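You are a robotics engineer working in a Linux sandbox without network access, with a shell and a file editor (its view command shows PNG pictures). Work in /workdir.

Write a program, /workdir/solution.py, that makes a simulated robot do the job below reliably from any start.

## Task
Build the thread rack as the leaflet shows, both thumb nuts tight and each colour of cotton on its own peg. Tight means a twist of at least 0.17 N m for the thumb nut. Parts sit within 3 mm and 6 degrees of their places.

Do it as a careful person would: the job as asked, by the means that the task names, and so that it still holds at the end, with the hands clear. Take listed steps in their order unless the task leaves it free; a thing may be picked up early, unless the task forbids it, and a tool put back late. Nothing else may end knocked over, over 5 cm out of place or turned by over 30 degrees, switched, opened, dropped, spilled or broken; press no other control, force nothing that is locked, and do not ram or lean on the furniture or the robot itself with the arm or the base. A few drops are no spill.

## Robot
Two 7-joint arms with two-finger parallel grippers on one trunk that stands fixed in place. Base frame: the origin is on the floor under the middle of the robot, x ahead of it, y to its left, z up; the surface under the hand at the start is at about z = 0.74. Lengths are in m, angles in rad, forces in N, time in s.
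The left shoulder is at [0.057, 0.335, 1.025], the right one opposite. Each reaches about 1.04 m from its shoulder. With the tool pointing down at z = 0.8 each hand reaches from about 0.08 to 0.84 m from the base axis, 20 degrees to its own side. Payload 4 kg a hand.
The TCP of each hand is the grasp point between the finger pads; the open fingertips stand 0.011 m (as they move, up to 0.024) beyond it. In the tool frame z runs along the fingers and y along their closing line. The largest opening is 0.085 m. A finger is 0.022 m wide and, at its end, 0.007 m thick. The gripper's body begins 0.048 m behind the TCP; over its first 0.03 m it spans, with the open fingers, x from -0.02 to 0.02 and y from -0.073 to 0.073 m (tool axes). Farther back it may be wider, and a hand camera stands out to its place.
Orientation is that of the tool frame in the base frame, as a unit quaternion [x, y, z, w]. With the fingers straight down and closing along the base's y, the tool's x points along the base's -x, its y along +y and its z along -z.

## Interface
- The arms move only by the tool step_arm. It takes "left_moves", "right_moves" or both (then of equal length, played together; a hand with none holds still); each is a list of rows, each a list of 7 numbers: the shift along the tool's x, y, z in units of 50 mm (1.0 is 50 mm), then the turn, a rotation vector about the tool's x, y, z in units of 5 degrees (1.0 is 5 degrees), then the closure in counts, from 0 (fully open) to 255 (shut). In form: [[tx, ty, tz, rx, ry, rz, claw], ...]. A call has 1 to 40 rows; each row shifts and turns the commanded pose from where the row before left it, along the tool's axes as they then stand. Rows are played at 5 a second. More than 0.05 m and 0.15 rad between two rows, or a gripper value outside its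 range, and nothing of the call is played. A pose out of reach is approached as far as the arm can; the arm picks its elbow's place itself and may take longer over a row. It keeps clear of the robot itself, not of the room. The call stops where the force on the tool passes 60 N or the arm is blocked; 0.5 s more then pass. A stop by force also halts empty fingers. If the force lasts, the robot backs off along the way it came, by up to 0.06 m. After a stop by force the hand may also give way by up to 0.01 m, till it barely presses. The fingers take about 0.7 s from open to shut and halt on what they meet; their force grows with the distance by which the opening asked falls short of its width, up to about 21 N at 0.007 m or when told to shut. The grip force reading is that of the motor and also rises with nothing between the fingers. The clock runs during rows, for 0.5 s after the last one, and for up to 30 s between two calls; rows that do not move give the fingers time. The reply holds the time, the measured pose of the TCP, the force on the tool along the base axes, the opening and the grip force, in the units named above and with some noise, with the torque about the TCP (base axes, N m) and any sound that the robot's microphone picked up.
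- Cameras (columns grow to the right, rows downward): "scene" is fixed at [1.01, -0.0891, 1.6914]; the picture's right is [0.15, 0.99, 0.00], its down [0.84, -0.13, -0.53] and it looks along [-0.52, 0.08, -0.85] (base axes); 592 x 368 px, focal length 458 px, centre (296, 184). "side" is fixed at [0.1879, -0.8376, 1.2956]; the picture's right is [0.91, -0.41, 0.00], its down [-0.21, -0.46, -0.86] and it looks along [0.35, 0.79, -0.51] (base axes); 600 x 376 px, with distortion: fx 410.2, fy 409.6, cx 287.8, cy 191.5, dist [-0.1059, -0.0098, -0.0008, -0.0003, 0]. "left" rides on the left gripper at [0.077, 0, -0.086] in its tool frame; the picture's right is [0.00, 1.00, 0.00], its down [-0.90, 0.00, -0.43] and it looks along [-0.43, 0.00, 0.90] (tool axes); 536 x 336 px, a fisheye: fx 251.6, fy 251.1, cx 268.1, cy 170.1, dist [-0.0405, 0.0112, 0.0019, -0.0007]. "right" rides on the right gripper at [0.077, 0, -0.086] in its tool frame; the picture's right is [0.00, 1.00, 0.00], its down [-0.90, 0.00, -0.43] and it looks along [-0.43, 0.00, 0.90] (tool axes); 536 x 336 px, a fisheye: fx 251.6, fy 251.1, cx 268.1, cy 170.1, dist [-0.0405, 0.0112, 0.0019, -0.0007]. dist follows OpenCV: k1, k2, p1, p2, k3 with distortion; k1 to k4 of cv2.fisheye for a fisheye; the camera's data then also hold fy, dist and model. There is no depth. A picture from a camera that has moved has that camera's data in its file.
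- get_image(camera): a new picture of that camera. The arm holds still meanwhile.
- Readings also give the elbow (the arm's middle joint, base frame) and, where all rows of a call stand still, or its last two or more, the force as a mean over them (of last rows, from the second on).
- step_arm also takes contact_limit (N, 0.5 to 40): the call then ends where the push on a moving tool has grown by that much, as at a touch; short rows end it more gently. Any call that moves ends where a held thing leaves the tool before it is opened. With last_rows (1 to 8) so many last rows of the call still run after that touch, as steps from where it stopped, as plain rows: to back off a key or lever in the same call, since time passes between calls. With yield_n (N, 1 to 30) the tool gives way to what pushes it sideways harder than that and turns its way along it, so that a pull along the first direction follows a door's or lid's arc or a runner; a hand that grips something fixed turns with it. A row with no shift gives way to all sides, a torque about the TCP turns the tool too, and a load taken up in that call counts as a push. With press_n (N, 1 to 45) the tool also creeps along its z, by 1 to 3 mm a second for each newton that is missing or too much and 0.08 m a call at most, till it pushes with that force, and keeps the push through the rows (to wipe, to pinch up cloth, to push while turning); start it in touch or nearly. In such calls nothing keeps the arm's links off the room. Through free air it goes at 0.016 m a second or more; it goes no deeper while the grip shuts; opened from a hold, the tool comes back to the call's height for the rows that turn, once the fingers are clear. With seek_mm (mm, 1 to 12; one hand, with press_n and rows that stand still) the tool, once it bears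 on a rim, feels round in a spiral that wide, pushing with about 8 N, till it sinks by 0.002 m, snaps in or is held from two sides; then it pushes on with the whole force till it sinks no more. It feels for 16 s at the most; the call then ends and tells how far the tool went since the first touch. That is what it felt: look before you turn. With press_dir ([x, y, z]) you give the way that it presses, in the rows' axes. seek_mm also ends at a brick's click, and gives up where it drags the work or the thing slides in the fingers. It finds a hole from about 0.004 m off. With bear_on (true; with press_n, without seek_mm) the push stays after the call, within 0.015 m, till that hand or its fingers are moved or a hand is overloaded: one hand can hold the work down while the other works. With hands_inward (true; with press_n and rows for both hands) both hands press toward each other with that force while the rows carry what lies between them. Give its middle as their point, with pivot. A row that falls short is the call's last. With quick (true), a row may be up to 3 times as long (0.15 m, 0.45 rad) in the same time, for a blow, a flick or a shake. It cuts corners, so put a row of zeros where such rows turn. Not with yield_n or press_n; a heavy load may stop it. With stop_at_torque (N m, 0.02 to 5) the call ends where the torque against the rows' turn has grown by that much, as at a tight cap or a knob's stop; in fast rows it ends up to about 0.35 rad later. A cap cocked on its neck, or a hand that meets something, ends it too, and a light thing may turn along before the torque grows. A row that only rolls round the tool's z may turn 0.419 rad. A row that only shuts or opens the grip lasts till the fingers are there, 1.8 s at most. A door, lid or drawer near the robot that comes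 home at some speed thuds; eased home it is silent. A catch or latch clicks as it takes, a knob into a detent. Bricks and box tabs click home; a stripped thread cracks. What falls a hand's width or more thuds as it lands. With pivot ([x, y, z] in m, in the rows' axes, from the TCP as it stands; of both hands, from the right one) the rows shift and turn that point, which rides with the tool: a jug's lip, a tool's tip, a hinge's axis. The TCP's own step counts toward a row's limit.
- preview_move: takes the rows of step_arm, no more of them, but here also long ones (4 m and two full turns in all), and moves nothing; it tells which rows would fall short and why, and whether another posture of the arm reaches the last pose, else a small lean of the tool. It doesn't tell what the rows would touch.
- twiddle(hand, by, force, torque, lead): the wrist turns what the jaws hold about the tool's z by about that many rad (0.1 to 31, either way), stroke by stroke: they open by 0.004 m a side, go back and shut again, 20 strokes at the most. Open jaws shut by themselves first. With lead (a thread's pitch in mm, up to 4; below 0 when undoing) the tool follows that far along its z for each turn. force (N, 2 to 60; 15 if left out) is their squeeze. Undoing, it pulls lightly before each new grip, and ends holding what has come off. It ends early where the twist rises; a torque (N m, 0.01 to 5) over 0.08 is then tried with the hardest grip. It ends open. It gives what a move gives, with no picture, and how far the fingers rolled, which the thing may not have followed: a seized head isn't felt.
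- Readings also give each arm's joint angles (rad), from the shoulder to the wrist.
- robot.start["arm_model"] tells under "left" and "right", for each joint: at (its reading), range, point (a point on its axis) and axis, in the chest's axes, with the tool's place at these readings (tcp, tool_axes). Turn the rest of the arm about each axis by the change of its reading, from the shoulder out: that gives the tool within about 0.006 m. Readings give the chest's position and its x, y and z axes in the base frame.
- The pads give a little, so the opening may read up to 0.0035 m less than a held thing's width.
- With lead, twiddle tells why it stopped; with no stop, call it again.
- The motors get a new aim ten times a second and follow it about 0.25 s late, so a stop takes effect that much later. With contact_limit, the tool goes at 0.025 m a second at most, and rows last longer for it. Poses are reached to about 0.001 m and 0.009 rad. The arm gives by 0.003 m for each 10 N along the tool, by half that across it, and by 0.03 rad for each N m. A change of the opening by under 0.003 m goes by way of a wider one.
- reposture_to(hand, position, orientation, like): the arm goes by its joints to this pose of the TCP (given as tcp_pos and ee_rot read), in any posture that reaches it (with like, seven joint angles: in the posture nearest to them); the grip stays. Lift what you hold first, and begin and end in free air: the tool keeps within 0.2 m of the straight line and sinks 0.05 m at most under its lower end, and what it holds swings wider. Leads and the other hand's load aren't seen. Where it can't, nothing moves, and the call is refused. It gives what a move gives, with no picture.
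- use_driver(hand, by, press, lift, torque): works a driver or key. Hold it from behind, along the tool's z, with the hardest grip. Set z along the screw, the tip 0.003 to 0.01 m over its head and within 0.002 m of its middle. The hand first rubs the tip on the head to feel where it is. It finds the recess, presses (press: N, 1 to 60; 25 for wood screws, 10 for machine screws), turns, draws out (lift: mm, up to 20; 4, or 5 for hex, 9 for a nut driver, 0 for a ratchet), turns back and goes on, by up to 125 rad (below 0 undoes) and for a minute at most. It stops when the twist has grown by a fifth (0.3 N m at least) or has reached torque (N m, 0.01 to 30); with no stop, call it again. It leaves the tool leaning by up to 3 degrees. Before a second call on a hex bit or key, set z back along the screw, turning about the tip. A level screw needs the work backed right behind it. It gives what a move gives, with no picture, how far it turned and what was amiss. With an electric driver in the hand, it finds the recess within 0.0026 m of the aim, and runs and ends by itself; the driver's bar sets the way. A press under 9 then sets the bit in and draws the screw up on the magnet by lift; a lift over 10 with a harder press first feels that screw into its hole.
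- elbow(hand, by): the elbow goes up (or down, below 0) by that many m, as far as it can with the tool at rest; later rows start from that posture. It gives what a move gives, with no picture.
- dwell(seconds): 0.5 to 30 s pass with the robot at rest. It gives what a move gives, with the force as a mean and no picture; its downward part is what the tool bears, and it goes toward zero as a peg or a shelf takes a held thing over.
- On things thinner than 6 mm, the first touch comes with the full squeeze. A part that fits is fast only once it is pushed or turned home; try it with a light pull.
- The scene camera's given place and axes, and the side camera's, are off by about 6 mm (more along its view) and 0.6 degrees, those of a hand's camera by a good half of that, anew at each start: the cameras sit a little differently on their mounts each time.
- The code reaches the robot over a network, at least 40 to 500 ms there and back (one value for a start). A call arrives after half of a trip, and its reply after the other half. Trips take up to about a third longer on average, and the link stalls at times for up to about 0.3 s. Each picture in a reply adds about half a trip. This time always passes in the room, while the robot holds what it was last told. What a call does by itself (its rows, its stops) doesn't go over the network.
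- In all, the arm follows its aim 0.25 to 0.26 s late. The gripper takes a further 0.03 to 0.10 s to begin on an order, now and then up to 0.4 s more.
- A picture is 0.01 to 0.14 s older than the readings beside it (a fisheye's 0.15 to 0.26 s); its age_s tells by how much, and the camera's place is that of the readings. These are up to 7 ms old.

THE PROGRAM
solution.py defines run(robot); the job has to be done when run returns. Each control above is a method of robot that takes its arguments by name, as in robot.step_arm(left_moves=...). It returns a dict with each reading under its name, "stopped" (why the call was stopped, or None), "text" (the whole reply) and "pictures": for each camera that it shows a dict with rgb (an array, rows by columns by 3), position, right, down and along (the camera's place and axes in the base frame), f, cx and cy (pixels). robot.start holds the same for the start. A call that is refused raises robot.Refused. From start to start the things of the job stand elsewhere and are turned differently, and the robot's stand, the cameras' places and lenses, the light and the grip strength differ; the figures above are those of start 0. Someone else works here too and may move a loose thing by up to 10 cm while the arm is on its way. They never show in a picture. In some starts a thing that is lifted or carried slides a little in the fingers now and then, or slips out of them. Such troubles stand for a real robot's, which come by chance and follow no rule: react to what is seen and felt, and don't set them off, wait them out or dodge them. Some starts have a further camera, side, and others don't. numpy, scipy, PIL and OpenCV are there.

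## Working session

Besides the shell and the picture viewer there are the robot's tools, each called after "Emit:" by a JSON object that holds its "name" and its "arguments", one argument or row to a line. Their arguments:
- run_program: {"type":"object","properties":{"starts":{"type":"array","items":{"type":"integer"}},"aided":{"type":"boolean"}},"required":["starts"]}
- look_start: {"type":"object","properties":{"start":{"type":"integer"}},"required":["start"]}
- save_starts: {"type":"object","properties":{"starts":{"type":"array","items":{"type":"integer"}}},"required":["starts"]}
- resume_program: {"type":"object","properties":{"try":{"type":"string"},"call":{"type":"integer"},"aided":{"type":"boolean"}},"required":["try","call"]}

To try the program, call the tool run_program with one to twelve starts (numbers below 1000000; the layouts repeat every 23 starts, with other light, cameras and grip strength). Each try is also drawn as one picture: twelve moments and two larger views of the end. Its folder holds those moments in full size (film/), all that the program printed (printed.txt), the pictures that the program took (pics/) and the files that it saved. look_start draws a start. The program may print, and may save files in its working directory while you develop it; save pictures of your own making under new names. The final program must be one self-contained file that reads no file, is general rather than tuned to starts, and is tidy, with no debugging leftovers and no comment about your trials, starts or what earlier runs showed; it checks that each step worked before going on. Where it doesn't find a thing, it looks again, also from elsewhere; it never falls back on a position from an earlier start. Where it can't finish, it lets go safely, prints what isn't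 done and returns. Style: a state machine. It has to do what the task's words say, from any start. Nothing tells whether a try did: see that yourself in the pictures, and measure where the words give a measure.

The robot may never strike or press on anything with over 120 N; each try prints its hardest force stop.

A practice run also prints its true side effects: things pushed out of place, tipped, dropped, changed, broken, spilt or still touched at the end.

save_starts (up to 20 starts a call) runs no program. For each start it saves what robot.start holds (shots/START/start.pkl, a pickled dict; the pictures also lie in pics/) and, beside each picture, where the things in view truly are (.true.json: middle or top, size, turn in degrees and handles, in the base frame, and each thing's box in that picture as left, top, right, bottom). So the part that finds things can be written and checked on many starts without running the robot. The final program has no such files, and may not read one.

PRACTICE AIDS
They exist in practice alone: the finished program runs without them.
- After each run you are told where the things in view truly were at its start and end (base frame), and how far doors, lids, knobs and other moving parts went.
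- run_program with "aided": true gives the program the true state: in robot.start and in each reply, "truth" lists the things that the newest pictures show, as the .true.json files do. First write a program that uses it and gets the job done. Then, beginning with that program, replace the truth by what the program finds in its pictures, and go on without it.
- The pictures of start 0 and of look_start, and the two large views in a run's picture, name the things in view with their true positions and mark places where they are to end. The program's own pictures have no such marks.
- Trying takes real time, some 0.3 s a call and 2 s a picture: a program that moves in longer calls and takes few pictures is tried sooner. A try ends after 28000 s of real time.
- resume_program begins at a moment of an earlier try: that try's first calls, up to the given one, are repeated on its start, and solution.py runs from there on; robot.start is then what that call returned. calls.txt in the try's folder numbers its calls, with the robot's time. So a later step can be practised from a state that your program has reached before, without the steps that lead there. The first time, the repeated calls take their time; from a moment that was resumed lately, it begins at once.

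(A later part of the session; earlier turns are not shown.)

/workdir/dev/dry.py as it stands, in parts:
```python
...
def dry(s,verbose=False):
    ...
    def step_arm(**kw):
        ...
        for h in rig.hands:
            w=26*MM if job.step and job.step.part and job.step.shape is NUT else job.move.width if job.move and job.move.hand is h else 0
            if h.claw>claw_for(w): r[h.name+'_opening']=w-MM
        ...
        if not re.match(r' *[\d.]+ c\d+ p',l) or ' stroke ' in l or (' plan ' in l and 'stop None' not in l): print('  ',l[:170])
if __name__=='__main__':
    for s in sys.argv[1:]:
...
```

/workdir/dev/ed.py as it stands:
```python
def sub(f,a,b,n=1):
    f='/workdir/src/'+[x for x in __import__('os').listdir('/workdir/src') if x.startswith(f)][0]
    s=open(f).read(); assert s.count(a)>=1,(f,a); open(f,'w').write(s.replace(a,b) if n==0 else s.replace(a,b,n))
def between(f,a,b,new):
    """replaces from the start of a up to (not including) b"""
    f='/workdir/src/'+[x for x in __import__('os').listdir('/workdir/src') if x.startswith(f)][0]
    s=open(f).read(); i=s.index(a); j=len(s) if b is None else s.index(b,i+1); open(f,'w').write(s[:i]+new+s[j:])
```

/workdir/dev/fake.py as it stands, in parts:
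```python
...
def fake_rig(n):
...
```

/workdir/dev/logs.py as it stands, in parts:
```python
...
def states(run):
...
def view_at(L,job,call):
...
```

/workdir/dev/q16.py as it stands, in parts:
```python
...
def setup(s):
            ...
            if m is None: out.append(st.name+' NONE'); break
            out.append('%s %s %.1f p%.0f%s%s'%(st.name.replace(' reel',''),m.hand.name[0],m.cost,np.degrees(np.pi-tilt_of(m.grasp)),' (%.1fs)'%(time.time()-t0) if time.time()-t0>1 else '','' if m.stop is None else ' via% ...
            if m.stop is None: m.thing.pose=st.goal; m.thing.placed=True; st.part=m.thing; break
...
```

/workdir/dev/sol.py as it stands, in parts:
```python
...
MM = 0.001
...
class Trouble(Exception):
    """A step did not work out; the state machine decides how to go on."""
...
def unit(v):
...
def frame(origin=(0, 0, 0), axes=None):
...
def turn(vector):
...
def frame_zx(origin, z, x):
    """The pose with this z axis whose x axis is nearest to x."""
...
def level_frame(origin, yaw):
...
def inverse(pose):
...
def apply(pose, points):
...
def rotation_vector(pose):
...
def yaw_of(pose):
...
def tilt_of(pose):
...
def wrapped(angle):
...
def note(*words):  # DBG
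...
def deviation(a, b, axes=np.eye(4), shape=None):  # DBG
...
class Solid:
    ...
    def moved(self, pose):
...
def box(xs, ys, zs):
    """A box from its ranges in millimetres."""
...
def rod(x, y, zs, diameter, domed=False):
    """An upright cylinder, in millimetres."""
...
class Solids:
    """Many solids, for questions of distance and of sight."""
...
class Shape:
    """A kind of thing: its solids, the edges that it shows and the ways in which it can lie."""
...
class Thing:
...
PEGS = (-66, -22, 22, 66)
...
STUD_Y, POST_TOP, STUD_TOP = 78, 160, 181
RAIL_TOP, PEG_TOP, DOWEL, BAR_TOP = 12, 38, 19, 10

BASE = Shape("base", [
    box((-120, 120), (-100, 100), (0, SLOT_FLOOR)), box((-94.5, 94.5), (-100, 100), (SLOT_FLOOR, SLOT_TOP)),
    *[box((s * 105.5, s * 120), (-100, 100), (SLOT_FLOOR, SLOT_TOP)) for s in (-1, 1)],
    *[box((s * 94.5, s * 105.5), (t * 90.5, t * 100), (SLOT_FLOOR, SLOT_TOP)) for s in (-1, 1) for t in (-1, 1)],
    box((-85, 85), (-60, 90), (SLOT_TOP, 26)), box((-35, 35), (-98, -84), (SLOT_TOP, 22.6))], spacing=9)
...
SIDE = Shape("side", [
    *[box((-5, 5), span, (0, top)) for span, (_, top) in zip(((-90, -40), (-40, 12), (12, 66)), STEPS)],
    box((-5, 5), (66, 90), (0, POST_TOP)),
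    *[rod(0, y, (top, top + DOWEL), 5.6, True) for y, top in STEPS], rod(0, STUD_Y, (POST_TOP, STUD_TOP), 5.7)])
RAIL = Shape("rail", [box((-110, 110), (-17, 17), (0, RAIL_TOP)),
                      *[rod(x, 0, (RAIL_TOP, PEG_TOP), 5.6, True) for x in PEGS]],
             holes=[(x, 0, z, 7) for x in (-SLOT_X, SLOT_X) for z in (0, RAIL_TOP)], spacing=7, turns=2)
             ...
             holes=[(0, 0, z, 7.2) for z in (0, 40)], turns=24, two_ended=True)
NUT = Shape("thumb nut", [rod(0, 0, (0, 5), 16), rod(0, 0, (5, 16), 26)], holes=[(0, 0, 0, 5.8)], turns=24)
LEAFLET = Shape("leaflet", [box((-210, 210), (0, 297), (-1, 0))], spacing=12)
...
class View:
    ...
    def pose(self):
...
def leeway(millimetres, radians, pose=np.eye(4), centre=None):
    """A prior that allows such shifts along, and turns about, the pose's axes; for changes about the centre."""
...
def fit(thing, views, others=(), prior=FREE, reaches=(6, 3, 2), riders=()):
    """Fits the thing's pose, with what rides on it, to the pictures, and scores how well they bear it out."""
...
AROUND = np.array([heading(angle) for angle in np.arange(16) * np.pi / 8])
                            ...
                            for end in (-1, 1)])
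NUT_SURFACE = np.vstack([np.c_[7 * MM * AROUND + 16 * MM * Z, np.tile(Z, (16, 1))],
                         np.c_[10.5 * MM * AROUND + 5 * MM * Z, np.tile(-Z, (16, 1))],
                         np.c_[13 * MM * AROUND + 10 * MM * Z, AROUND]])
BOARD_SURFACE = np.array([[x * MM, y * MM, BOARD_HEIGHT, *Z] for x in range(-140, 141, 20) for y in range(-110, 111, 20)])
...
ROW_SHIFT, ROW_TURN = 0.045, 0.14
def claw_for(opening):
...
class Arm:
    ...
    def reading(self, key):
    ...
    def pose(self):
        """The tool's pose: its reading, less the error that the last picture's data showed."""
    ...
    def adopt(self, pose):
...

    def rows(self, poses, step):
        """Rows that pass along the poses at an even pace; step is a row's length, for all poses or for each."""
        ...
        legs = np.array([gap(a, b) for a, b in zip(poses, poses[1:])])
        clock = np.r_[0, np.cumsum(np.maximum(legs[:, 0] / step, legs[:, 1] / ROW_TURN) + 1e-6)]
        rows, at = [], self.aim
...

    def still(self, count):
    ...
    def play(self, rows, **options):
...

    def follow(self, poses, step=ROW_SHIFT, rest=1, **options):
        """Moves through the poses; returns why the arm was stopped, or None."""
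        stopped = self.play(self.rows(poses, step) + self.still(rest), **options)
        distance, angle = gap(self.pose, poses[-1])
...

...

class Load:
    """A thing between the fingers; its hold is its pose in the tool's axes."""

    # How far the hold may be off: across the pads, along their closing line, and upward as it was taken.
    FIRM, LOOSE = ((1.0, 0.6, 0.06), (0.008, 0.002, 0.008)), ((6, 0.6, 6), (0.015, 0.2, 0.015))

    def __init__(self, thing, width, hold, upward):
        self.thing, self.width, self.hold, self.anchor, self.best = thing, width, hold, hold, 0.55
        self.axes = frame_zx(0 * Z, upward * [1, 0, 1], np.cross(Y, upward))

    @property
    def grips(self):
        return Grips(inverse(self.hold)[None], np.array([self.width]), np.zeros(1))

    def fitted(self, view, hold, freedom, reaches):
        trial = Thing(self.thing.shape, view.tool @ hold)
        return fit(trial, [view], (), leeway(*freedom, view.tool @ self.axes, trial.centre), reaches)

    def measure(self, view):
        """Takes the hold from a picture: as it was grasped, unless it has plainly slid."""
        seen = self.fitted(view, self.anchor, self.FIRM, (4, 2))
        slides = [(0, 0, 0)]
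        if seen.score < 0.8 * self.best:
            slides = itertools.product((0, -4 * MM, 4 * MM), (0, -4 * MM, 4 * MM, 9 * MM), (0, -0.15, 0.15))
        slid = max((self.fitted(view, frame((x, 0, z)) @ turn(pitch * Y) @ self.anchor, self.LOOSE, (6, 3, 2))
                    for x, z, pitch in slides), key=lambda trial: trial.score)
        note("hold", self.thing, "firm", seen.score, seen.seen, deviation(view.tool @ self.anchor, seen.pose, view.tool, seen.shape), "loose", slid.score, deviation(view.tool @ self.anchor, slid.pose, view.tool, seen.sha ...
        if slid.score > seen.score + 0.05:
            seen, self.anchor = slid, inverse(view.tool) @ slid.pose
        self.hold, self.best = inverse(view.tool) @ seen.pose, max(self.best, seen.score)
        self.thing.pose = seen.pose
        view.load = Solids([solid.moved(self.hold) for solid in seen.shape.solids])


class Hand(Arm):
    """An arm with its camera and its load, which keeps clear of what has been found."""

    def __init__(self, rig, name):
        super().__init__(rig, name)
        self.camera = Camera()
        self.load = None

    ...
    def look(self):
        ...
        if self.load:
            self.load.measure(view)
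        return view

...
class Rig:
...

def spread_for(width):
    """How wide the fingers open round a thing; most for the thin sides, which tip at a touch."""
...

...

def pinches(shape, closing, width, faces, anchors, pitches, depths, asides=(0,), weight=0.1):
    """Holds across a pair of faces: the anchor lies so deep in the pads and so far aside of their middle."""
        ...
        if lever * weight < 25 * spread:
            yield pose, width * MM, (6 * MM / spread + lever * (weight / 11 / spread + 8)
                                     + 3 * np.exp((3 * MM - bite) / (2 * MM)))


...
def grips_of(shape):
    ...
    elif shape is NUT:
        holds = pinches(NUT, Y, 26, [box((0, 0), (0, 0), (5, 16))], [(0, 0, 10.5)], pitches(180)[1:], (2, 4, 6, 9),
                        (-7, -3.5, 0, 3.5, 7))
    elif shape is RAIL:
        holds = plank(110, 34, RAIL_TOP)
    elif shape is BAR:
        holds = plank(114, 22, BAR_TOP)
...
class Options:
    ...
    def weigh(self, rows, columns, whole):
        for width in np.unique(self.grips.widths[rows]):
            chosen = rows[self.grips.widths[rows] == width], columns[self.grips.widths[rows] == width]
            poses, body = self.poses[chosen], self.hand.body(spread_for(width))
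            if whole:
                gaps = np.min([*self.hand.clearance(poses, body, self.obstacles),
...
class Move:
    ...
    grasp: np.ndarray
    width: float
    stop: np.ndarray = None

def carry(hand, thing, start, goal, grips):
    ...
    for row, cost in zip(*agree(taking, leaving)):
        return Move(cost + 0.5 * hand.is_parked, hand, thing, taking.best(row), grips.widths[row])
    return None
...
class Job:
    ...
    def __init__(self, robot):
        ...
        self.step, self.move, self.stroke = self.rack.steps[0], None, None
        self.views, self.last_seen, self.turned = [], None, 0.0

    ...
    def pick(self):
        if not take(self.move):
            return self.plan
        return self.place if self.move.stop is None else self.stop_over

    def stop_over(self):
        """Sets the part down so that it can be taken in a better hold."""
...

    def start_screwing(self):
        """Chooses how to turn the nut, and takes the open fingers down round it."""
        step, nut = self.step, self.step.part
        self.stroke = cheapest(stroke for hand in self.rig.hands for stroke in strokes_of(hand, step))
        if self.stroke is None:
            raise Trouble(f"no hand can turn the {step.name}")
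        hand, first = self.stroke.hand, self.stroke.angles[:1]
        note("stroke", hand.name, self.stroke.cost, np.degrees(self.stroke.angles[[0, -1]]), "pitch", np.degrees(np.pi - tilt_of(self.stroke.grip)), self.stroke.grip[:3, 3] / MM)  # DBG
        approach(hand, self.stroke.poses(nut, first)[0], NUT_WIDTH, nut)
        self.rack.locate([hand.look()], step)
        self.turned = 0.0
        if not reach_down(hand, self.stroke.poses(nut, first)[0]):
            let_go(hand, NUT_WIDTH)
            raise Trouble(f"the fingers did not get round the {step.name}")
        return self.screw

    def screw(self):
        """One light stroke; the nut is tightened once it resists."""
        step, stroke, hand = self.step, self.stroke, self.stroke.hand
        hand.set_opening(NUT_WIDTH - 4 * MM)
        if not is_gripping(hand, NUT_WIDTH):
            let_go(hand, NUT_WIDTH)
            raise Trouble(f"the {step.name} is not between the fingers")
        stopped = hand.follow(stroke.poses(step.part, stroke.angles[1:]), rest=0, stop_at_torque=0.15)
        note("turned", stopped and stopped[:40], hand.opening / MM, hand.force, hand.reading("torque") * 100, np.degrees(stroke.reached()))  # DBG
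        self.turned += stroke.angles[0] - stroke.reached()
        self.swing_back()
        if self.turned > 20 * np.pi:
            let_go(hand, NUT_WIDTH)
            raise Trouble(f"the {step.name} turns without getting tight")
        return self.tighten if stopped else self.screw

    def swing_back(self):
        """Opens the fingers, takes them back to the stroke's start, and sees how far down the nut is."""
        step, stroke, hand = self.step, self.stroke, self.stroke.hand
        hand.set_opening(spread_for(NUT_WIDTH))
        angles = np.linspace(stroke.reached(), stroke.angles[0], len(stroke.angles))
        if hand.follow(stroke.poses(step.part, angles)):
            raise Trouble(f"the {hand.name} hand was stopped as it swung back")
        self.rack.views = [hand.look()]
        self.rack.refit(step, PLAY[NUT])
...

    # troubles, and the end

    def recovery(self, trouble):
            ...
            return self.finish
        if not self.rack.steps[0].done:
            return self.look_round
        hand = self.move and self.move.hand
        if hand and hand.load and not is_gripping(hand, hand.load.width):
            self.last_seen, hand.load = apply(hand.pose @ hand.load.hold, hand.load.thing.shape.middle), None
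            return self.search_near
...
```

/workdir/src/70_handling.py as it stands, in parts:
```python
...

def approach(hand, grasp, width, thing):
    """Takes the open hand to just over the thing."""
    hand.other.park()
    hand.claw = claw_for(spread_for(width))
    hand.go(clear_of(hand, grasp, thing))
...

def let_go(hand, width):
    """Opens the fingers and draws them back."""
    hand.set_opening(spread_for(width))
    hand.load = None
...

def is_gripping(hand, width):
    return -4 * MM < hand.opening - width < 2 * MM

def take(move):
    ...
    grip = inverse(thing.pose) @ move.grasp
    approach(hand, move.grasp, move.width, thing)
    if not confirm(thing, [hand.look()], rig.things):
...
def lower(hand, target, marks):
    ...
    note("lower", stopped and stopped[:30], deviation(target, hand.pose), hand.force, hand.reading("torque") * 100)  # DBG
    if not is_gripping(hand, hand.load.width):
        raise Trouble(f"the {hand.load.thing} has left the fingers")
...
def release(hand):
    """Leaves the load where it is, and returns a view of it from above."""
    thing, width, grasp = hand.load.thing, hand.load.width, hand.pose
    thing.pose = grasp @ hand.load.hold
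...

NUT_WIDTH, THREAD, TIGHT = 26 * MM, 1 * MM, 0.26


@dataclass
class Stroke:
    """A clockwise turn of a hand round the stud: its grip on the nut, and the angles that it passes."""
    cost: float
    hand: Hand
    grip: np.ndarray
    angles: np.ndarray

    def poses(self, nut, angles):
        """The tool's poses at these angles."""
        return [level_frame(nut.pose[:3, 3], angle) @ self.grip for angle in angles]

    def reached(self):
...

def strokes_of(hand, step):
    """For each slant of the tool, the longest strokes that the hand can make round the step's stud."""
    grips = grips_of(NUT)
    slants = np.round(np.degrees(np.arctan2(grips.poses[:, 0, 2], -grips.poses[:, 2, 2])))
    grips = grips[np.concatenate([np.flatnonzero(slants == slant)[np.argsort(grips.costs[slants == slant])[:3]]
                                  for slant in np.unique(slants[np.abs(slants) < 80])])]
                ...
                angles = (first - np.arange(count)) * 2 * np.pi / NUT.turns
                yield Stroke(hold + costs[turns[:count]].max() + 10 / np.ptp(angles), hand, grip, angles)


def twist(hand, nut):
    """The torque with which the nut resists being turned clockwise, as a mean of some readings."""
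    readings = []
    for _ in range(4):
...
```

```bash
cd /workdir && grep "turned\|refit left thumb\|stroke" runs/017_start7/notes.txt | sed 's/  */ /g'| cut -c1-150 | head -32; sed -n '545,556p' runs/017_start7/calls.txt | cut -c1-200
```

```text
1099.7 c543 p220 refit left thumb nut 0.58 42 [-0.1 -0.8 1.9 0.4 0.1 -0. ] off [-0.1 -0.8 7.9]
1099.7 c543 p220 stroke right 5.29 [300. 45.] pitch 0.00 [ 0. 0. 28.7]
1120.0 c548 p221 turned None 24.80 [ 0.2 -0.9 -0.2] [3. 0. 1.] 44.55
1129.2 c551 p222 refit left thumb nut 0.58 41 [-0.5 0.6 -0.9 -0.1 -0.7 0. ] off [-0.6 -0.3 7. ]
1139.3 c553 p222 turned None 24.00 [-0.3 -0.8 -1.1] [-3. -1. -2.] 44.94
1149.0 c556 p223 refit left thumb nut 0.55 41 [-0. 0. -0.5 -0.1 -0.1 -0. ] off [-0.6 -0.3 6.5]
1158.6 c558 p223 turned None 25.10 [-0.4 0.9 0.6] [-5. 0. -1.] 44.79
1167.6 c561 p224 refit left thumb nut 0.55 41 [-0.2 0.1 -0.9 -0. -0.4 -0. ] off [-0.9 -0.2 5.5]
1177.5 c563 p224 turned None 24.60 [-0.8 -0.5 -0.6] [-1. -1. 1.] 44.78
1186.5 c566 p225 refit left thumb nut 0.57 41 [-0.1 -0.3 -0.4 0.1 -0.1 -0. ] off [-0.9 -0.4 5.2]
1195.9 c568 p225 turned None 24.10 [-1. 0.1 0.5] [ 2. -1. 1.] 44.71
1205.0 c571 p226 refit left thumb nut 0.57 41 [ 0.1 0.1 -1. 0.2 -0.3 0. ] off [-0.8 -0.3 4.2]
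1214.5 c573 p226 turned None 24.80 [ 0. -0.4 0.9] [0. 6. 1.] 44.68
1223.4 c576 p227 refit left thumb nut 0.56 41 [ 0.1 0. -0.7 -0.1 -0.1 -0. ] off [-0.8 -0.3 3.5]
1232.9 c578 p227 turned None 24.80 [-1.3 -0.6 0. ] [-5. 3. 2.] 44.83
1241.8 c581 p228 refit left thumb nut 0.60 41 [ 0. 0.2 -0.5 -0.1 -0.2 -0. ] off [-0.7 -0.1 2.9]
1251.5 c583 p228 turned None 23.90 [ 0.4 0.6 -0.1] [6. 2. 0.] 45.16
1260.4 c586 p229 refit left thumb nut 0.56 41 [ 0.2 -0.5 -0.8 0.1 0. 0. ] off [-0.5 -0.5 2.1]
1270.6 c588 p229 turned None 24.60 [-0.1 0.2 0.3] [-3. 1. -2.] 44.97
1279.5 c591 p230 refit left thumb nut 0.58 41 [ 0.7 0.3 -0.1 -0.2 0.7 0. ] off [ 0.2 -0.2 2. ]
1292.2 c593 p230 turned None 24.60 [1. 0.2 0.6] [2. 2. 3.] 44.91
1301.1 c596 p231 refit left thumb nut 0.56 41 [-0.1 0.2 -0.2 0. -0. 0. ] off [ 0.1 -0.1 1.8]
1313.8 c598 p231 turned None 24.80 [1.2 1.2 2.5] [ 1. -3. 5.] 44.94
1322.8 c601 p232 refit left thumb nut 0.57 41 [ 0.1 -0.2 -0.4 0.1 0.1 -0. ] off [ 0.2 -0.3 1.4]
1335.5 c603 p232 turned None 24.80 [ 0.8 -1.3 0.1] [-6. -4. 5.] 44.46
1344.4 c606 p233 refit left thumb nut 0.56 41 [-0. -0.5 -0.1 0.2 -0.2 0. ] off [ 0.2 -0.8 1.4]
1357.1 c608 p233 turned None 24.80 [-0.4 0.8 -0.2] [-1. -4. 5.] 44.70
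1366.5 c611 p234 refit left thumb nut 0.56 41 [-0.2 0.3 0.2 -0. -0.1 0. ] off [-0.1 -0.5 1.6]
1379.2 c613 p234 turned None 24.80 [-0.3 -0.3 1. ] [ 1. -2. 3.] 45.08
1388.3 c616 p235 refit left thumb nut 0.54 41 [ 0.3 0.4 0.1 -0.1 0.1 -0. ] off [ 0.3 -0.1 1.7]
1400.9 c618 p235 turned None 25.00 [ 0.9 0.5 -0.5] [ 2. -3. -2.] 45.12
1409.9 c621 p236 refit left thumb nut 0.57 41 [-0.1 0. -0.1 0. -0. -0. ] off [ 0.1 -0.1 1.6]
545 1107.8 s get_image
546 1111.2 s step_arm
547 1112.5 s step_arm
548 1120.0 s step_arm
549 1121.5 s step_arm
550 1129.2 s step_arm
551 1129.6 s get_image
552 1131.2 s step_arm
553 1139.3 s step_arm
554 1141.5 s step_arm
555 1149.0 s step_arm
556 1149.5 s get_image
```

```bash
cd /workdir && cp -r src /tmp/src_017
python3 - <<'E'
import sys; sys.path.insert(0,'dev')
from ed import *
sub('20','NUT = Shape("thumb nut", [rod(0, 0, (0, 5), 16), rod(0, 0, (5, 16), 26)]','NUT = Shape("thumb nut", [rod(0, 0, (0, NUT_HEAD[0]), 15.6), rod(0, 0, NUT_HEAD, 26)]')
sub('20','RAIL_TOP, PEG_TOP, DOWEL, BAR_TOP = 12, 38, 19, 10\n','RAIL_TOP, PEG_TOP, DOWEL, BAR_TOP = 12, 38, 19, 10\nNUT_HEAD = (6.5, 17.3)\n')
sub('33','7 * MM * AROUND + 16 * MM * Z','7 * MM * AROUND + NUT_HEAD[1] * MM * Z')
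sub('33','10.5 * MM * AROUND + 5 * MM * Z','10.5 * MM * AROUND + NUT_HEAD[0] * MM * Z')
sub('33','13 * MM * AROUND + 10 * MM * Z','13 * MM * AROUND + 12 * MM * Z')
sub('60','[box((0, 0), (0, 0), (5, 16))], [(0, 0, 10.5)]','[box((0, 0), (0, 0), NUT_HEAD)], [(0, 0, 12)]')
between('50','class Load:','class Hand(Arm):','''class Load:
    """A thing between the fingers; its hold is its pose in the tool's axes."""

    # How far the hold may be off: across the pads, along their closing line, and upward.
    FIRM = (1.0, 0.6, 0.06), (0.008, 0.002, 0.008)
    SLID = (1.0, 0.6, 8), (0.008, 0.002, 0.008)
    SWUNG = (6, 0.6, 6), (0.015, 0.2, 0.015)

    def __init__(self, thing, width, hold, upward):
        self.thing, self.width, self.hold, self.anchor = thing, width, hold, hold
        self.upward, self.best = upward, 0.55

    @property
    def grips(self):
        return Grips(inverse(self.hold)[None], np.array([self.width]), np.zeros(1))

    def fitted(self, view, others, hold, upward, freedom, reaches):
        trial = Thing(self.thing.shape, view.tool @ hold)
        axes = frame_zx(0 * Z, upward * [1, 0, 1], np.cross(Y, upward))
        return fit(trial, [view], others, leeway(*freedom, view.tool @ axes, trial.centre), reaches)

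    def measure(self, view, others):
        """Takes the hold from a picture: as it was, unless the thing has plainly slid down or, if long, swung."""
        long, upward = self.thing.shape.size > 0.05, view.tool[2, :3]
        seen = self.fitted(view, others, self.anchor, self.upward, self.FIRM, (4, 2))
        slides = [(0, 0)]
        if seen.score < 0.8 * self.best:
            slides = itertools.product(np.arange(-4, 21, 4) * MM, (0, -0.15, 0.15) if long else (0,))
        slid = max((self.fitted(view, others, frame(-drop * unit(upward * [1, 0, 1])) @ turn(pitch * Y) @ self.anchor,
                                upward, self.SWUNG if long else self.SLID, (6, 3, 2))
                    for drop, pitch in slides), key=lambda trial: trial.score)
        plain = slid.score > seen.score + (0.05 if long else 0.1) and slid.score > 0.3
        note("hold", self.thing, "firm", seen.score, seen.seen, deviation(view.tool @ self.anchor, seen.pose, view.tool, seen.shape), "SLID" if plain else "loose", slid.score, slid.seen, deviation(view.tool @ self.anchor, slid.pose, view.tool, seen.shape))  # DBG
        if plain:
            seen, self.anchor = slid, inverse(view.tool) @ slid.pose
        if plain or seen.score > 0.6 * self.best:
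            self.hold, self.best = inverse(view.tool) @ seen.pose, max(self.best, seen.score)
        self.thing.pose = view.tool @ self.hold
        view.load = Solids([solid.moved(self.hold) for solid in seen.shape.solids])


''')
sub('50','self.load.measure(view)','self.load.measure(view, self.rig.things)')
E
python3 build.py --nosol; cd dev; cat > a5.py <<'E'
# replays the in-hand measurements of a run
from vt import *; from logs import *
run=sys.argv[1]; L=log(run); S=states(run); out=[]
sol.note=lambda *w: out.append(' '.join('%.2f'%x if isinstance(x,(float,np.floating)) else str(np.round(x,1)+0) if isinstance(x,np.ndarray) else str(x) for x in w))
class R: start=L[0][2]
ims=[]
for c0,st,name,blob in S:
    if st!='pick': continue
    job=sol.restore(blob,R); mv=job.move; h=mv.hand; th=mv.thing; grip=inverse(th.pose)@mv.grasp; shut=False; load=None; last=None
    for c in range(c0+1,min(c0+120,len(L))):
        n,kw,r,_=L[c]
        if n=='get_image':
            if kw['camera']!=h.name: break
            v=view_at(L,job,c); h.adopt(v.tool)
            if load: 
                out.clear(); load.measure(v,job.rig.things); m=re.search(r'firm ([\d.]+)',out[0])
                if 'SLID' in out[0] or float(m[1])<0.35 or (th.shape is NUT and '-n' in sys.argv): print(c,re.sub(' +',' ',out[0]))
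                if th.shape is NUT or 'SLID' in out[0]: v.load=Solids([]); ims.append(draw(v,[th],3,others=job.rig.things,crop=(apply(v.tool,[0,0,.015]),50),gain=1.5)); cv2.putText(ims[-1],str(c),(2,14),0,.5,(0,255,255))
            elif last is None: last=confirm(th,[v],job.rig.things)
            else: break
        elif n=='step_arm' and h.name+'_moves' in kw:
            job.rig.reply=r; claw=kw[h.name+'_moves'][-1][6]
            if claw==255 and not load:
                stray=inverse(h.pose)@th.pose@grip; hold=frame(stray[:3,3]*[1,0,1])@turn(rotation_vector(stray)*Y)@inverse(grip)
                load=Load(th,mv.width,hold,h.pose[2,:3]); job.rig.things.remove(th)
            elif load and claw<255: break
if ims: grid(ims[:20],5,'/workdir/v/%s.png'%run[-1])
E
for s in 0 1 7; do echo == $s; python3 a5.py 017_start$s -n; done
```

```text
== 0
294 hold brown reel firm 0.16 68 [-2.3 -0.2 0. 0. 0. 0.2] loose 0.27 89 [-4.9 0.3 -3.7 0. 0. 0.3]
313 hold black reel firm 0.46 92 [-0.3 0.1 -0.1 -0.2 -0.1 0. ] SLID 0.59 80 [-2.4 0. 2.7 0. -0.1 0. ]
418 hold red reel firm 0.17 81 [-0.1 0.6 0. -0.2 0. 0. ] SLID 0.46 87 [-0.4 0.5 13.6 -0.5 0. 0. ]
662 hold tie bar firm 0.65 80 [-1.1 -0.1 0. 0. -0.1 -0.2] SLID 0.71 75 [ 1.1 -0.1 -0.8 -0.1 -0.6 -0.2]
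682 hold thumb nut firm 0.18 24 [-0.2 0.4 -0.1 0. 0. 0. ] SLID 0.30 24 [-4.2 0. 8. 0. 0. 0. ]
684 hold thumb nut firm 0.34 24 [-0.4 0.9 -0.1 -0.2 0. -0.1] SLID 0.50 24 [-4.4 0. 5. 0. 0. 0. ]
686 hold thumb nut firm 0.48 24 [ 0.1 0.2 0. -0.1 0. 0. ] loose 0.49 24 [ 0.7 0.2 -0.8 -0.1 0. 0. ]
689 hold thumb nut firm 0.49 24 [0.1 0.1 0. 0. 0. 0. ] loose 0.50 24 [-0.5 0.1 0.8 0. 0. 0. ]
775 hold thumb nut firm 0.40 24 [-1.4 0. 0. 0. 0. 0. ] loose 0.40 24 [-1.5 0. 0.1 0. 0. 0. ]
== 1
113 hold side firm 0.42 65 [ 0. 0.1 0. -0.1 0. 0.3] SLID 0.67 89 [-12.9 0.3 8. 0.2 -0.6 0.2]
133 hold side firm 0.52 95 [ 0.9 0.3 -0.2 -0.2 0. -0.1] SLID 0.57 91 [ 2. 0.1 1.6 -0.5 -2.7 -0.2]
136 hold side firm 0.59 91 [ 2. 0. -0.5 -0.1 0. -0.1] SLID 0.66 92 [0.8 0. 2.4 0. 1.9 0. ]
153 hold side firm 0.35 68 [ 0.9 0.1 1.5 -0.2 0. 0.7] SLID 0.66 95 [-15.1 0.3 11.9 0.3 0.5 0.6]
226 hold rail firm 0.62 62 [ 1.1 0.2 0.6 -0.2 0. 0.3] SLID 0.70 69 [-1.2 0.1 2.5 -0.1 2.7 0.4]
247 hold rail firm 0.61 83 [-0.6 0. -0.6 -0.2 0. 0.2] SLID 0.79 83 [-3.9 0.3 2.7 -0.1 2.5 0. ]
441 hold orange reel firm 0.41 71 [-2.4 -0.1 -0.7 0. 0. 0. ] SLID 0.54 76 [-0.5 0.4 -4. 0. 0. 0. ]
549 hold thumb nut firm 0.42 24 [0.1 0.2 0. 0. 0. 0. ] loose 0.45 24 [-0.8 0.3 1.3 -0.1 0. 0. ]
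551 hold thumb nut firm 0.38 24 [0. 0.2 0. 0. 0. 0. ] loose 0.39 24 [-1.2 0.2 1.6 -0.1 0. 0. ]
553 hold thumb nut firm 0.35 24 [0.1 0.2 0. 0. 0. 0. ] loose 0.36 24 [-1. 0.2 1.3 -0.1 0. 0. ]
556 hold thumb nut firm 0.37 24 [0. 0.2 0. 0. 0. 0. ] loose 0.39 24 [-1. 0.2 1.4 -0.1 0. 0. ]
644 hold thumb nut firm 0.38 24 [-0.4 0.3 0. 0. 0. 0. ] loose 0.39 24 [-0.5 0.3 0.2 0. 0. 0. ]
646 hold thumb nut firm 0.34 24 [0. 0.2 0. 0. 0. 0. ] loose 0.37 24 [-0.7 0.2 1. 0. 0. 0. ]
648 hold thumb nut firm 0.38 24 [-0.2 0.2 0. -0.1 0. 0. ] loose 0.40 24 [-0.5 0.3 0.5 -0.1 0. 0. ]
651 hold thumb nut firm 0.46 24 [ 0. 0.3 0. -0.1 0. 0. ] loose 0.47 24 [-0.4 0.2 0.5 -0.1 0. 0. ]
== 7
335 hold green reel firm 0.00 0 [0. 0. 0. 0. 0. 0.] loose 0.00 0 [-1.3 0. -3.8 0. 0. 0. ]
337 hold green reel firm 0.00 0 [0. 0. 0. 0. 0. 0.] loose 0.00 0 [-1.5 0. -3.7 0. 0. 0. ]
381 hold blue reel firm 0.00 0 [0. 0. 0. 0. 0. 0.] loose 0.00 0 [-1.7 0. -3.6 0. 0. 0. ]
515 hold thumb nut firm 0.43 24 [-0.7 0.4 0. -0.1 0. 0. ] loose 0.43 24 [-0.5 0.4 -0.3 -0.1 0. 0. ]
517 hold thumb nut firm 0.42 24 [-0.6 0.2 0. -0.1 0. 0. ] loose 0.42 24 [-0.7 0.2 0.1 -0.1 0. 0. ]
519 hold thumb nut firm 0.40 24 [-0.6 0.3 0. -0.1 0. 0. ] loose 0.41 24 [-1.1 0.3 0.6 -0.1 0. 0. ]
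522 hold thumb nut firm 0.47 24 [-0.5 0.5 0. 0. 0. 0. ] loose 0.48 24 [-0.3 0.5 -0.3 0. 0. 0. ]
525 hold thumb nut firm 0.45 21 [-0.5 0.5 0. 0. 0. 0. ] loose 0.47 24 [-0.3 0.5 -0.3 0. 0. 0. ]
528 hold thumb nut firm 0.42 21 [-0.5 0.5 0. 0. 0. 0. ] loose 0.42 24 [-0.4 0.5 -0.2 0. 0. 0. ]
531 hold thumb nut firm 0.46 21 [-0.6 0.5 0. 0. 0. 0. ] loose 0.48 24 [-0.3 0.6 -0.3 0. 0. 0. ]
534 hold thumb nut firm 0.45 24 [-0.6 0.5 0. 0. 0. 0. ] loose 0.45 24 [-0.4 0.5 -0.3 0. 0. 0. ]
537 hold thumb nut firm 0.43 21 [-0.5 0.5 0. 0. 0. 0. ] loose 0.46 24 [-0.2 0.6 -0.5 0. 0. 0. ]
540 hold thumb nut firm 0.40 24 [-0.7 0.5 0. 0. 0. 0. ] loose 0.43 24 [-0.1 0.5 -0.9 0. 0. 0. ]
```

```bash
cd /workdir && python3 -c "
import cv2,numpy as np
a=[cv2.imread('v/%s.png'%s) for s in '017']
im=np.vstack([a[0],a[1][:900],a[2][:300]]); cv2.imwrite('v/a.png',cv2.resize(im,None,fx=.8,fy=.8,interpolation=cv2.INTER_AREA))"; sed -n '/== plan left side/,/== plan right side/p' runs/017_start1/notes.txt | grep -v "confirm base\|refit" | sed 's/  */ /g'| cut -c1-160 | head -16
```

```text
 171.2 c107 p50 == plan left side cpu 24
 171.2 c107 p50 plan left side left 4.30 pitch 59.97 grip [-0. 16.7 77.4] from [ 878.5 -126.4 836.8] stop [558.9 -44. 740. ]
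 171.2 c107 p50 == pick left side cpu 28
 194.3 c109 p51 confirm side 0.58 121 [-1.1 0.1 -0. 0. -0. 0.2]
 196.8 c110 p51 down None [ 0.2 0.7 0.7 -0. -0.1 0.2] [-0.3 0.7 0.2]
 198.1 c111 p51 shut 9.90 [ 0.6 -0.4 0.7]
 200.2 c113 p52 hold side firm 0.42 65 [-0. 0.1 -0. -0.1 0. 0.3] loose 0.59 [-12.6 0.3 7.2 0.2 0.2 0.2]
 200.2 c113 p52 == stop_over left side cpu 29
 203.9 c115 p53 hold side firm 0.59 85 [ 0.1 -0. 0.1 -0.2 0. -0.1] loose 0.66 [-0.3 -0. 0.9 -0.1 -0.9 -0.1]
 207.0 c116 p53 lower stopped in row 12 (left hand): [-0.5 -1.4 0.7 -0. 0.2 0. ] [ 0.6 -0.4 -0.9] [3. 9. 0.]
 211.2 c120 p54 confirm side 0.68 126 [-0.5 -1.4 0. 0. 0. 0. ]
 211.2 c120 p54 == plan left side cpu 29
 211.2 c120 p54 plan left side right 1.90 pitch 15.00 grip [-0. 23.2 82.4] from [558.4 -45.3 830.5] stop None
 211.2 c120 p54 == pick left side cpu 29
 225.5 c124 p55 confirm side 0.67 124 [ 1.5 -0.1 0. -0. 0. -0.2]
 228.2 c125 p55 down None [-1.6 1.2 -1. -0. -0.2 -0. ] [-0.2 0.8 -0.2]
```

View /workdir/v/a.png

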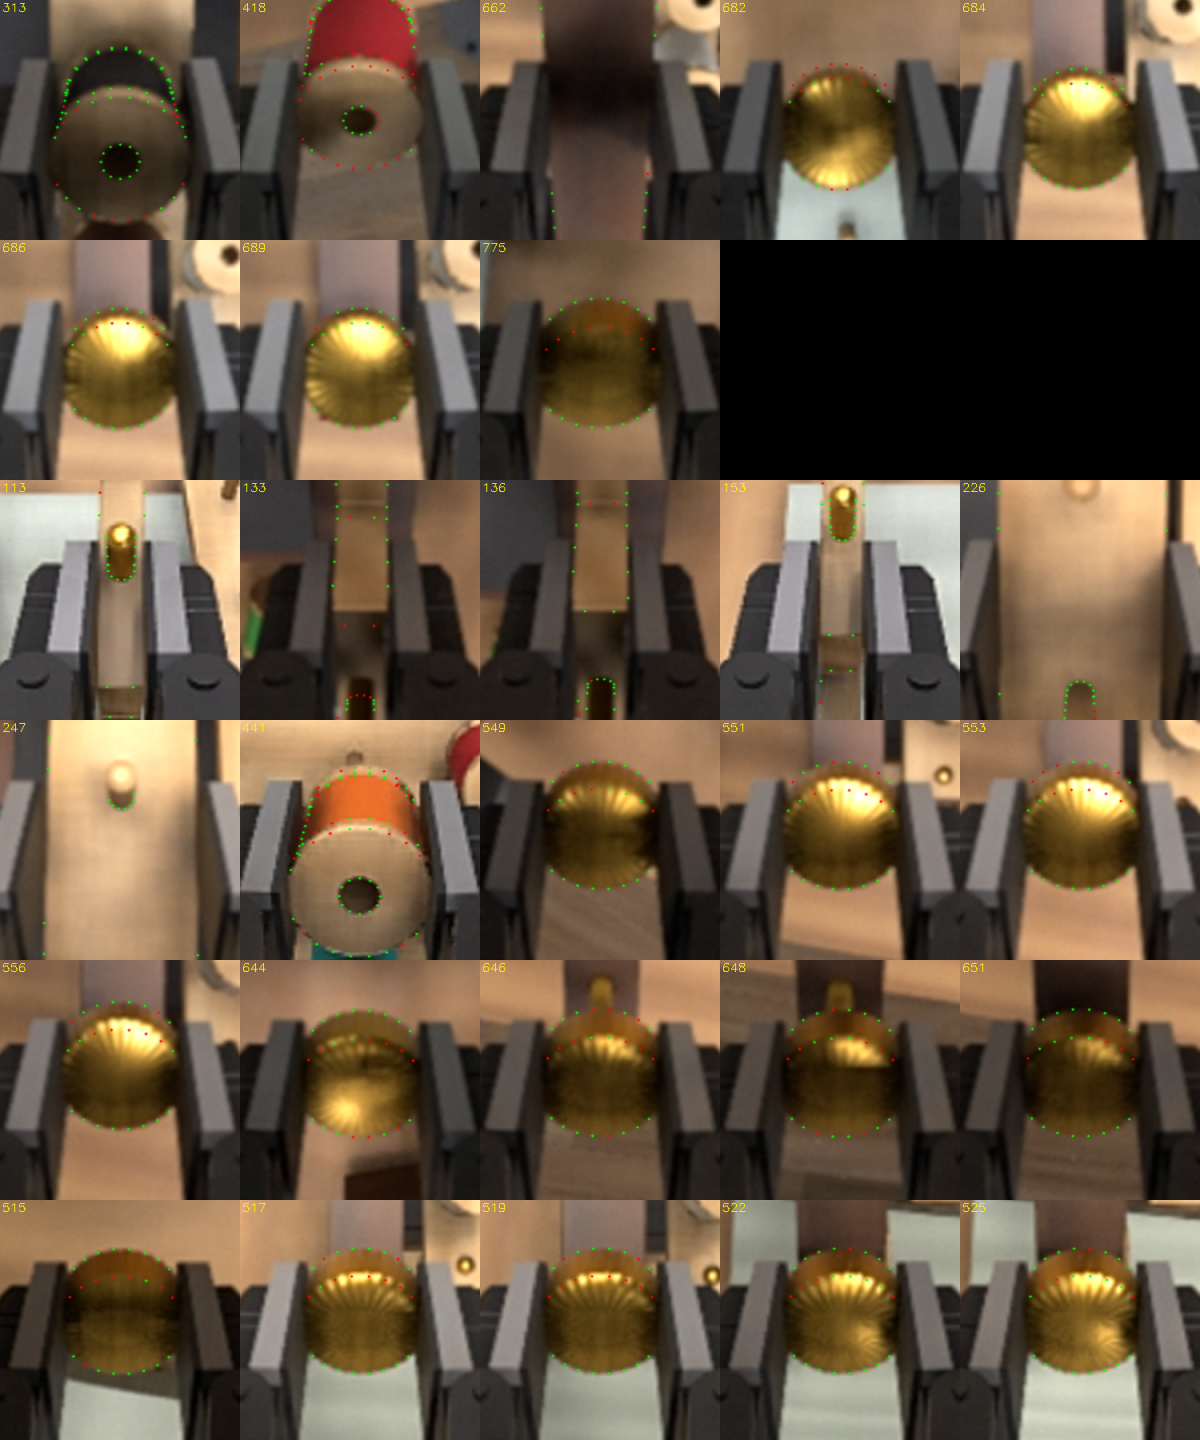

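```bash
cd /workdir && python3 - <<'E'
import sys; sys.path.insert(0,'dev')
from ed import *
# grips with spreads
between('60','def spread_for(width):','def pinches(','''@dataclass
class Grips:
    """Ways to hold a shape: the tool's poses in its axes, the jaws (shut on it, and open round it) and their costs."""
    poses: np.ndarray
    jaws: np.ndarray
    costs: np.ndarray

    def __getitem__(self, chosen):
        return Grips(self.poses[chosen], self.jaws[chosen], self.costs[chosen])


''')
sub('60','''            yield pose, width * MM, (6 * MM / spread + lever * (weight / 11 / spread + 8)
                                     + 3 * np.exp((3 * MM - bite) / (2 * MM)))
''','''            cost = 6 * MM / spread + lever * (weight / 11 / spread + 8) + 3 * np.exp((3 * MM - bite) / (2 * MM))
            yield pose, np.array([width, max(width + 9, 24)]) * MM, cost + extra
            if width > 20 and shape is not SIDE:
                yield pose, np.array([width, width + 4.5]) * MM, cost + extra + 4
''')
sub('60','asides=(0,), weight=0.1):','asides=(0,), weight=0.1, extra=0):')
sub('60','''        holds = plank(110, 34, RAIL_TOP)
''','''        holds = list(plank(110, 34, RAIL_TOP))
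        for closing, x in itertools.product((X, Y), PEGS[1:3]):
            holds += pinches(RAIL, closing, 5.6, [box((x, x), (0, 0), (RAIL_TOP, PEG_TOP - 3))], [(x, 0, 25)],
                             pitches(75), (4, 9), weight=0.6, extra=4)
''')
between('60','        for width in np.unique(self.grips.widths[rows]):','            if whole:','''        spreads = self.grips.jaws[rows, 1]
        for spread in np.unique(spreads):
            chosen = rows[spreads == spread], columns[spreads == spread]
            poses, body = self.poses[chosen], self.hand.body(spread)
''')
sub('60','    width: float\n','    jaws: np.ndarray\n')
sub('60','grips.widths[row])','grips.jaws[row])')
sub('50','''    def __init__(self, thing, width, hold, upward):
        self.thing, self.width, self.hold, self.anchor = thing, width, hold, hold
        self.upward, self.best = upward, 0.55
''','''    def __init__(self, thing, jaws, hold, upward):
        self.thing, self.jaws, self.hold, self.anchor = thing, jaws, hold, hold
        self.upward, self.best, self.has_slid = upward, 0.55, False
''')
sub('50','np.array([self.width])','self.jaws[None]')
sub('50','seen, self.anchor = slid, inverse(view.tool) @ slid.pose','seen, self.anchor, self.has_slid = slid, inverse(view.tool) @ slid.pose, True')
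s=open('src/70_handling.py').read()
s=s.replace('def approach(hand, grasp, width, thing):','def approach(hand, grasp, jaws, thing):').replace('claw_for(spread_for(width))','claw_for(jaws[1])')
s=s.replace('def let_go(hand, width):','def let_go(hand, jaws):').replace('hand.set_opening(spread_for(width))','hand.set_opening(jaws[1])')
s=s.replace('def is_gripping(hand, width):\n    return -4 * MM < hand.opening - width < 2 * MM','def is_gripping(hand, jaws):\n    return -4 * MM < hand.opening - jaws[0] < 2 * MM')
s=s.replace('move.width','move.jaws').replace('load.width','load.jaws').replace('thing, width, grasp =','thing, jaws, grasp =').replace('let_go(hand, width)','let_go(hand, jaws)')
open('src/70_handling.py','w').write(s)
sub('80','load.width','load.jaws',0)
# rows with a chosen turn, and a wait for the fingers
sub('40','def rows(self, poses, step):','def rows(self, poses, step, turning):')
sub('40','legs[:, 1] / ROW_TURN)','legs[:, 1] / turning)')
sub('40','''    def follow(self, poses, step=ROW_SHIFT, rest=1, **options):
        """Moves through the poses; returns why the arm was stopped, or None."""
        stopped = self.play(self.rows(poses, step) + self.still(rest), **options)''','''    def follow(self, poses, step=ROW_SHIFT, rest=1, wait=0, turning=ROW_TURN, **options):
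        """Moves through the poses, between so many still rows; returns why the arm was stopped, or None."""
        stopped = self.play(self.still(wait) + self.rows(poses, step, turning) + self.still(rest), **options)''')
between('70','NUT_WIDTH, THREAD, TIGHT','def strokes_of','''NUT_JAWS, THREAD = np.array([26, 35]) * MM, 1 * MM
SNUG, TIGHT = 0.15, 0.27


@dataclass
class Stroke:
    """A clockwise turn of a hand round the stud: its grip on the nut, and the angles that it passes."""
    cost: float
    hand: Hand
    nut: Thing
    grip: np.ndarray
    angles: np.ndarray

    def poses(self, angles):
        """The tool's poses at these angles, going down with the thread."""
        return [level_frame(self.nut.pose[:3, 3] + THREAD * (angle - self.angles[0]) / (2 * np.pi) * Z, angle) @ self.grip
                for angle in angles]

    def reached(self):
        """The angle at which the hand stands."""
        middle = self.angles.mean()
        return middle + wrapped(yaw_of(self.hand.pose @ inverse(self.grip)) - middle)

    @property
    def brisk(self):
        """How fast the hand may turn: fastest where only its wrist rolls."""
        return dict(turning=0.38, quick=True) if tilt_of(self.grip) > 3.1 else {}

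    def turn_nut(self, opening, torque, **pace):
        """Grips the nut and turns it; returns the angle turned, and whether the torque ended the stroke."""
        hand = self.hand
        hand.claw = claw_for(opening)
        stopped = hand.follow(self.poses(self.angles[1:]), rest=0, wait=1, stop_at_torque=torque, **pace)
        note("turned", torque, stopped and stopped[:90], hand.opening / MM, hand.force, hand.reading("torque") * 100, np.degrees(self.angles[0] - self.reached()), hand.rig.reply.get("sound"))  # DBG
        if not is_gripping(hand, NUT_JAWS) or stopped and "torque" not in stopped:
            raise Trouble(f"the {self.nut} could not be turned: {stopped}")
        return self.angles[0] - self.reached(), bool(stopped)

    def swing_back(self):
        hand = self.hand
        hand.claw = claw_for(NUT_JAWS[1])
        angles = np.linspace(self.reached(), self.angles[0], len(self.angles))
        if hand.follow(self.poses(angles), wait=1, **self.brisk):
            raise Trouble(f"the {hand.name} hand was stopped as it swung back")


''')
sub('70','''    grips = grips_of(NUT)
    slants''','''    grips = grips_of(NUT)
    grips = grips[grips.jaws[:, 1] > NUT_JAWS[1] - MM]
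    slants''')
sub('70','np.ptp(angles), hand, grip, angles)','np.ptp(angles), hand, step.part, grip, angles)')
between('70','\n\ndef twist(',None,'')
between('80','    def start_screwing(self):','    # troubles, and the end','''    def start_screwing(self):
        """Chooses how to turn the nut, and takes the open fingers down round it."""
        step = self.step
        stroke = cheapest(stroke for hand in self.rig.hands for stroke in strokes_of(hand, step))
        if stroke is None:
            raise Trouble(f"no hand can turn the {step.name}")
        hand, first = stroke.hand, stroke.angles[:1]
        note("stroke", hand.name, stroke.cost, np.degrees(stroke.angles[[0, -1]]), "pitch", np.degrees(np.pi - tilt_of(stroke.grip)), stroke.grip[:3, 3] / MM)  # DBG
        approach(hand, stroke.poses(first)[0], NUT_JAWS, step.part)
        self.rack.locate([hand.look()], step)
        self.stroke = stroke
        if not reach_down(hand, stroke.poses(first)[0]):
            raise Trouble(f"the fingers did not get round the {step.name}")
        return self.run_down

    def nut_height(self):
        """How far the nut stands over the tie bar, by a new picture."""
        self.rack.locate([self.stroke.hand.look()], self.step)
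        self.rack.refit(self.step, PLAY[NUT])
        return self.step.misses(self.step.part.pose)[0, 2]

    def run_down(self):
        """Runs the nut down its thread with a light grip."""
        stroke, turned, looked = self.stroke, 0.0, 0.0
        while turned < 18 * np.pi:
            angle, resisted = stroke.turn_nut(NUT_JAWS[0] - 4 * MM, SNUG, **stroke.brisk)
            stroke.swing_back()
            turned += max(angle, 0.5)
            if resisted or turned > looked + 4:
                looked = turned
                if self.nut_height() < (2 if resisted or turned > 15 * np.pi else 0.8) * MM:
                    return self.tighten
        raise Trouble(f"the {self.step.name} does not go down")

    def tighten(self):
        """Turns the nut slowly with a firm grip; it is tight once it resists a fresh grip from the start."""
        stroke, turned, resisted_before = self.stroke, 0.0, False
        while turned < 5 * np.pi:
            angle, resisted = stroke.turn_nut(0, TIGHT - 0.02 * min(self.step.failures, 3), turning=0.07)
            if resisted and resisted_before and angle < 0.7:
                self.leave_nut()
                self.step.done = True
                return self.choose
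            stroke.swing_back()
            turned, resisted_before = turned + max(angle, 1), resisted
        raise Trouble(f"the {self.step.name} turns without getting tight")

    def leave_nut(self):
        stroke, self.stroke = self.stroke, None
        let_go(stroke.hand, NUT_JAWS)

''')
sub('80','self.views, self.last_seen, self.turned = [], None, 0.0','self.views, self.last_seen = [], None')
sub('80','''        if not self.rack.steps[0].done:
            return self.look_round
''','''        if not self.rack.steps[0].done:
            return self.look_round
        if self.stroke:
            return self.leave_nut
''')
sub('80','''                self.leave_nut()
                self.step.done = True
                return self.choose
''','''                self.step.done = True
                return self.leave_nut
''')
sub('80','''        let_go(stroke.hand, NUT_JAWS)
''','''        let_go(stroke.hand, NUT_JAWS)
        return self.choose
''')
sub('80','''            return self.plan
        return self.place if self.move.stop is None else self.stop_over''','''            return self.plan
        if self.step.shape is NUT and self.move.hand.load.has_slid:
            raise Trouble("the thumb nut has slid in the fingers")
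        return self.place if self.move.stop is None else self.stop_over''')
E
python3 build.py --nosol; grep -n "spread_for\|\.width" src/*; cd dev; sed -i 's/job.move.width/job.move.jaws[0]/' dry.py; sed -i 's/mv.width/mv.jaws/' a5.py
cat > pl.py <<'E'
# offline planning through all steps: pl.py 4 5 (cached layouts) or 017_start3 (survey snapshot of a run)
from q16 import *
from logs import *
sol.note=lambda *a:None
def rig_of(s):
    if s.isdigit(): return setup(int(s))
    n=int(s.split('start')[1])%23; rig=fake_rig(n); job=sol.restore([x for x in states(s) if x[1]=='choose'][0][3],None)
    for h in rig.hands: h.reposture(h.berth)
    rig.things,rig.area,rig.ground=job.rig.things,job.rig.area,job.rig.ground
    for t in rig.things: t.placed=False
    return rig
def plan_all(s,only=None,quiet=5):
    rig=rig_of(s); S=leaflet_steps(); S[0].part=rig.all(BASE)[0]; out=[]; T0=time.time()
    for st in S[1:]:
        things=[t for t in rig.all(st.shape) if not t.placed and t.colour==st.colour]
        for k in range(4 if not only or any(o in st.name for o in only) else 0):
            t0=time.time(); m=plan(rig,things,st.goal)
            if m is None: out.append(st.name+' NONE'); break
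            if m.cost>quiet or m.stop is not None or k: out.append('%s %s %.1f p%.0f j%.0f%s%s'%(st.name.replace(' reel',''),m.hand.name[0],m.cost,np.degrees(np.pi-tilt_of(m.grasp)),m.jaws[1]/MM,' (%.0fs)'%(time.time()-t0) if time.time()-t0>2 else '','' if m.stop is None else ' via%s t%.0f'%(m.stop[:3,3].round(2),np.degrees(tilt_of(m.stop)))))
            if m.stop is None: m.thing.pose=st.goal; m.thing.placed=True; st.part=m.thing; break
            m.thing.pose=m.stop
        if st.part is None:
            st.part=things[0] if things else Thing(st.shape,st.goal); st.part.pose=st.goal; st.part.placed=True
        if st.shape is NUT:
            k=cheapest(x for h in rig.hands for x in strokes_of(h,st)); out.append('stroke '+('NONE' if k is None else '%s %.0fdeg p%.0f c%.0f'%(k.hand.name[0],np.degrees(np.ptp(k.angles)),np.degrees(np.pi-tilt_of(k.grip)),k.cost)))
    print(s,'%.0fs'%(time.time()-T0),' | '.join(out),flush=True)
if __name__=='__main__':
    only=[a[2:] for a in sys.argv[1:] if a.startswith('--')]
    for s in sys.argv[1:]:
        if not s.startswith('--'): plan_all(s,only)
E
(python3 pl.py 017_start3 4 22 8 > /tmp/p1.txt 2>&1 &  python3 pl.py 017_start0 5 19 1 > /tmp/p2.txt 2>&1; wait); cat /tmp/p1.txt /tmp/p2.txt
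```

```text
017_start3 19s top rail r 6.5 p0 j24 | stroke r 270deg p0 c5 | stroke r 255deg p0 c5
4 33s left side l 6.3 p60 j24 | right side NONE | top rail r 7.9 p45 j43 | tie bar l 5.3 p15 j31 | stroke l 135deg p15 c8 | right thumb nut r 12.2 p13 j35 (9s) via[0.44 0.05 0.77] t90 | right thumb nut r 5.2 p0 j35 | stroke r 60deg p30 c15
22 16s right side l 12.8 p45 j24 via[ 0.92 -0.15  0.76] t0 | right side r 3.2 p60 j24 | middle rail r 6.2 p45 j43 | top rail r 7.9 p45 j24 | stroke l 270deg p0 c5 | right thumb nut l 5.1 p45 j35 | stroke r 45deg p75 c17
8 11s orange r 5.8 p0 j35 | stroke r 270deg p0 c5 | stroke r 255deg p0 c5
017_start0 17s tie bar l 5.0 p7 j31 | stroke r 270deg p0 c5 | stroke l 135deg p30 c9
5 35s middle rail l 5.9 p45 j43 | top rail l 7.8 p45 j43 | tie bar l 5.0 p15 j31 | stroke l 285deg p0 c5 | right thumb nut NONE | stroke l 75deg p30 c13
19 15s grey l 6.6 p30 j35 | stroke r 270deg p0 c5 | stroke r 255deg p0 c5
1 19s left side l 4.8 p60 j24 (3s) via[ 0.59 -0.04  0.74] t0 | left side r 1.9 p15 j24 | right side l 6.4 p60 j24 via[0.54 0.34 0.76] t0 | right side l 2.3 p0 j24 | top rail r 7.0 p45 j43 | stroke l 270deg p0 c5 | stroke l 270deg p0 c5
```

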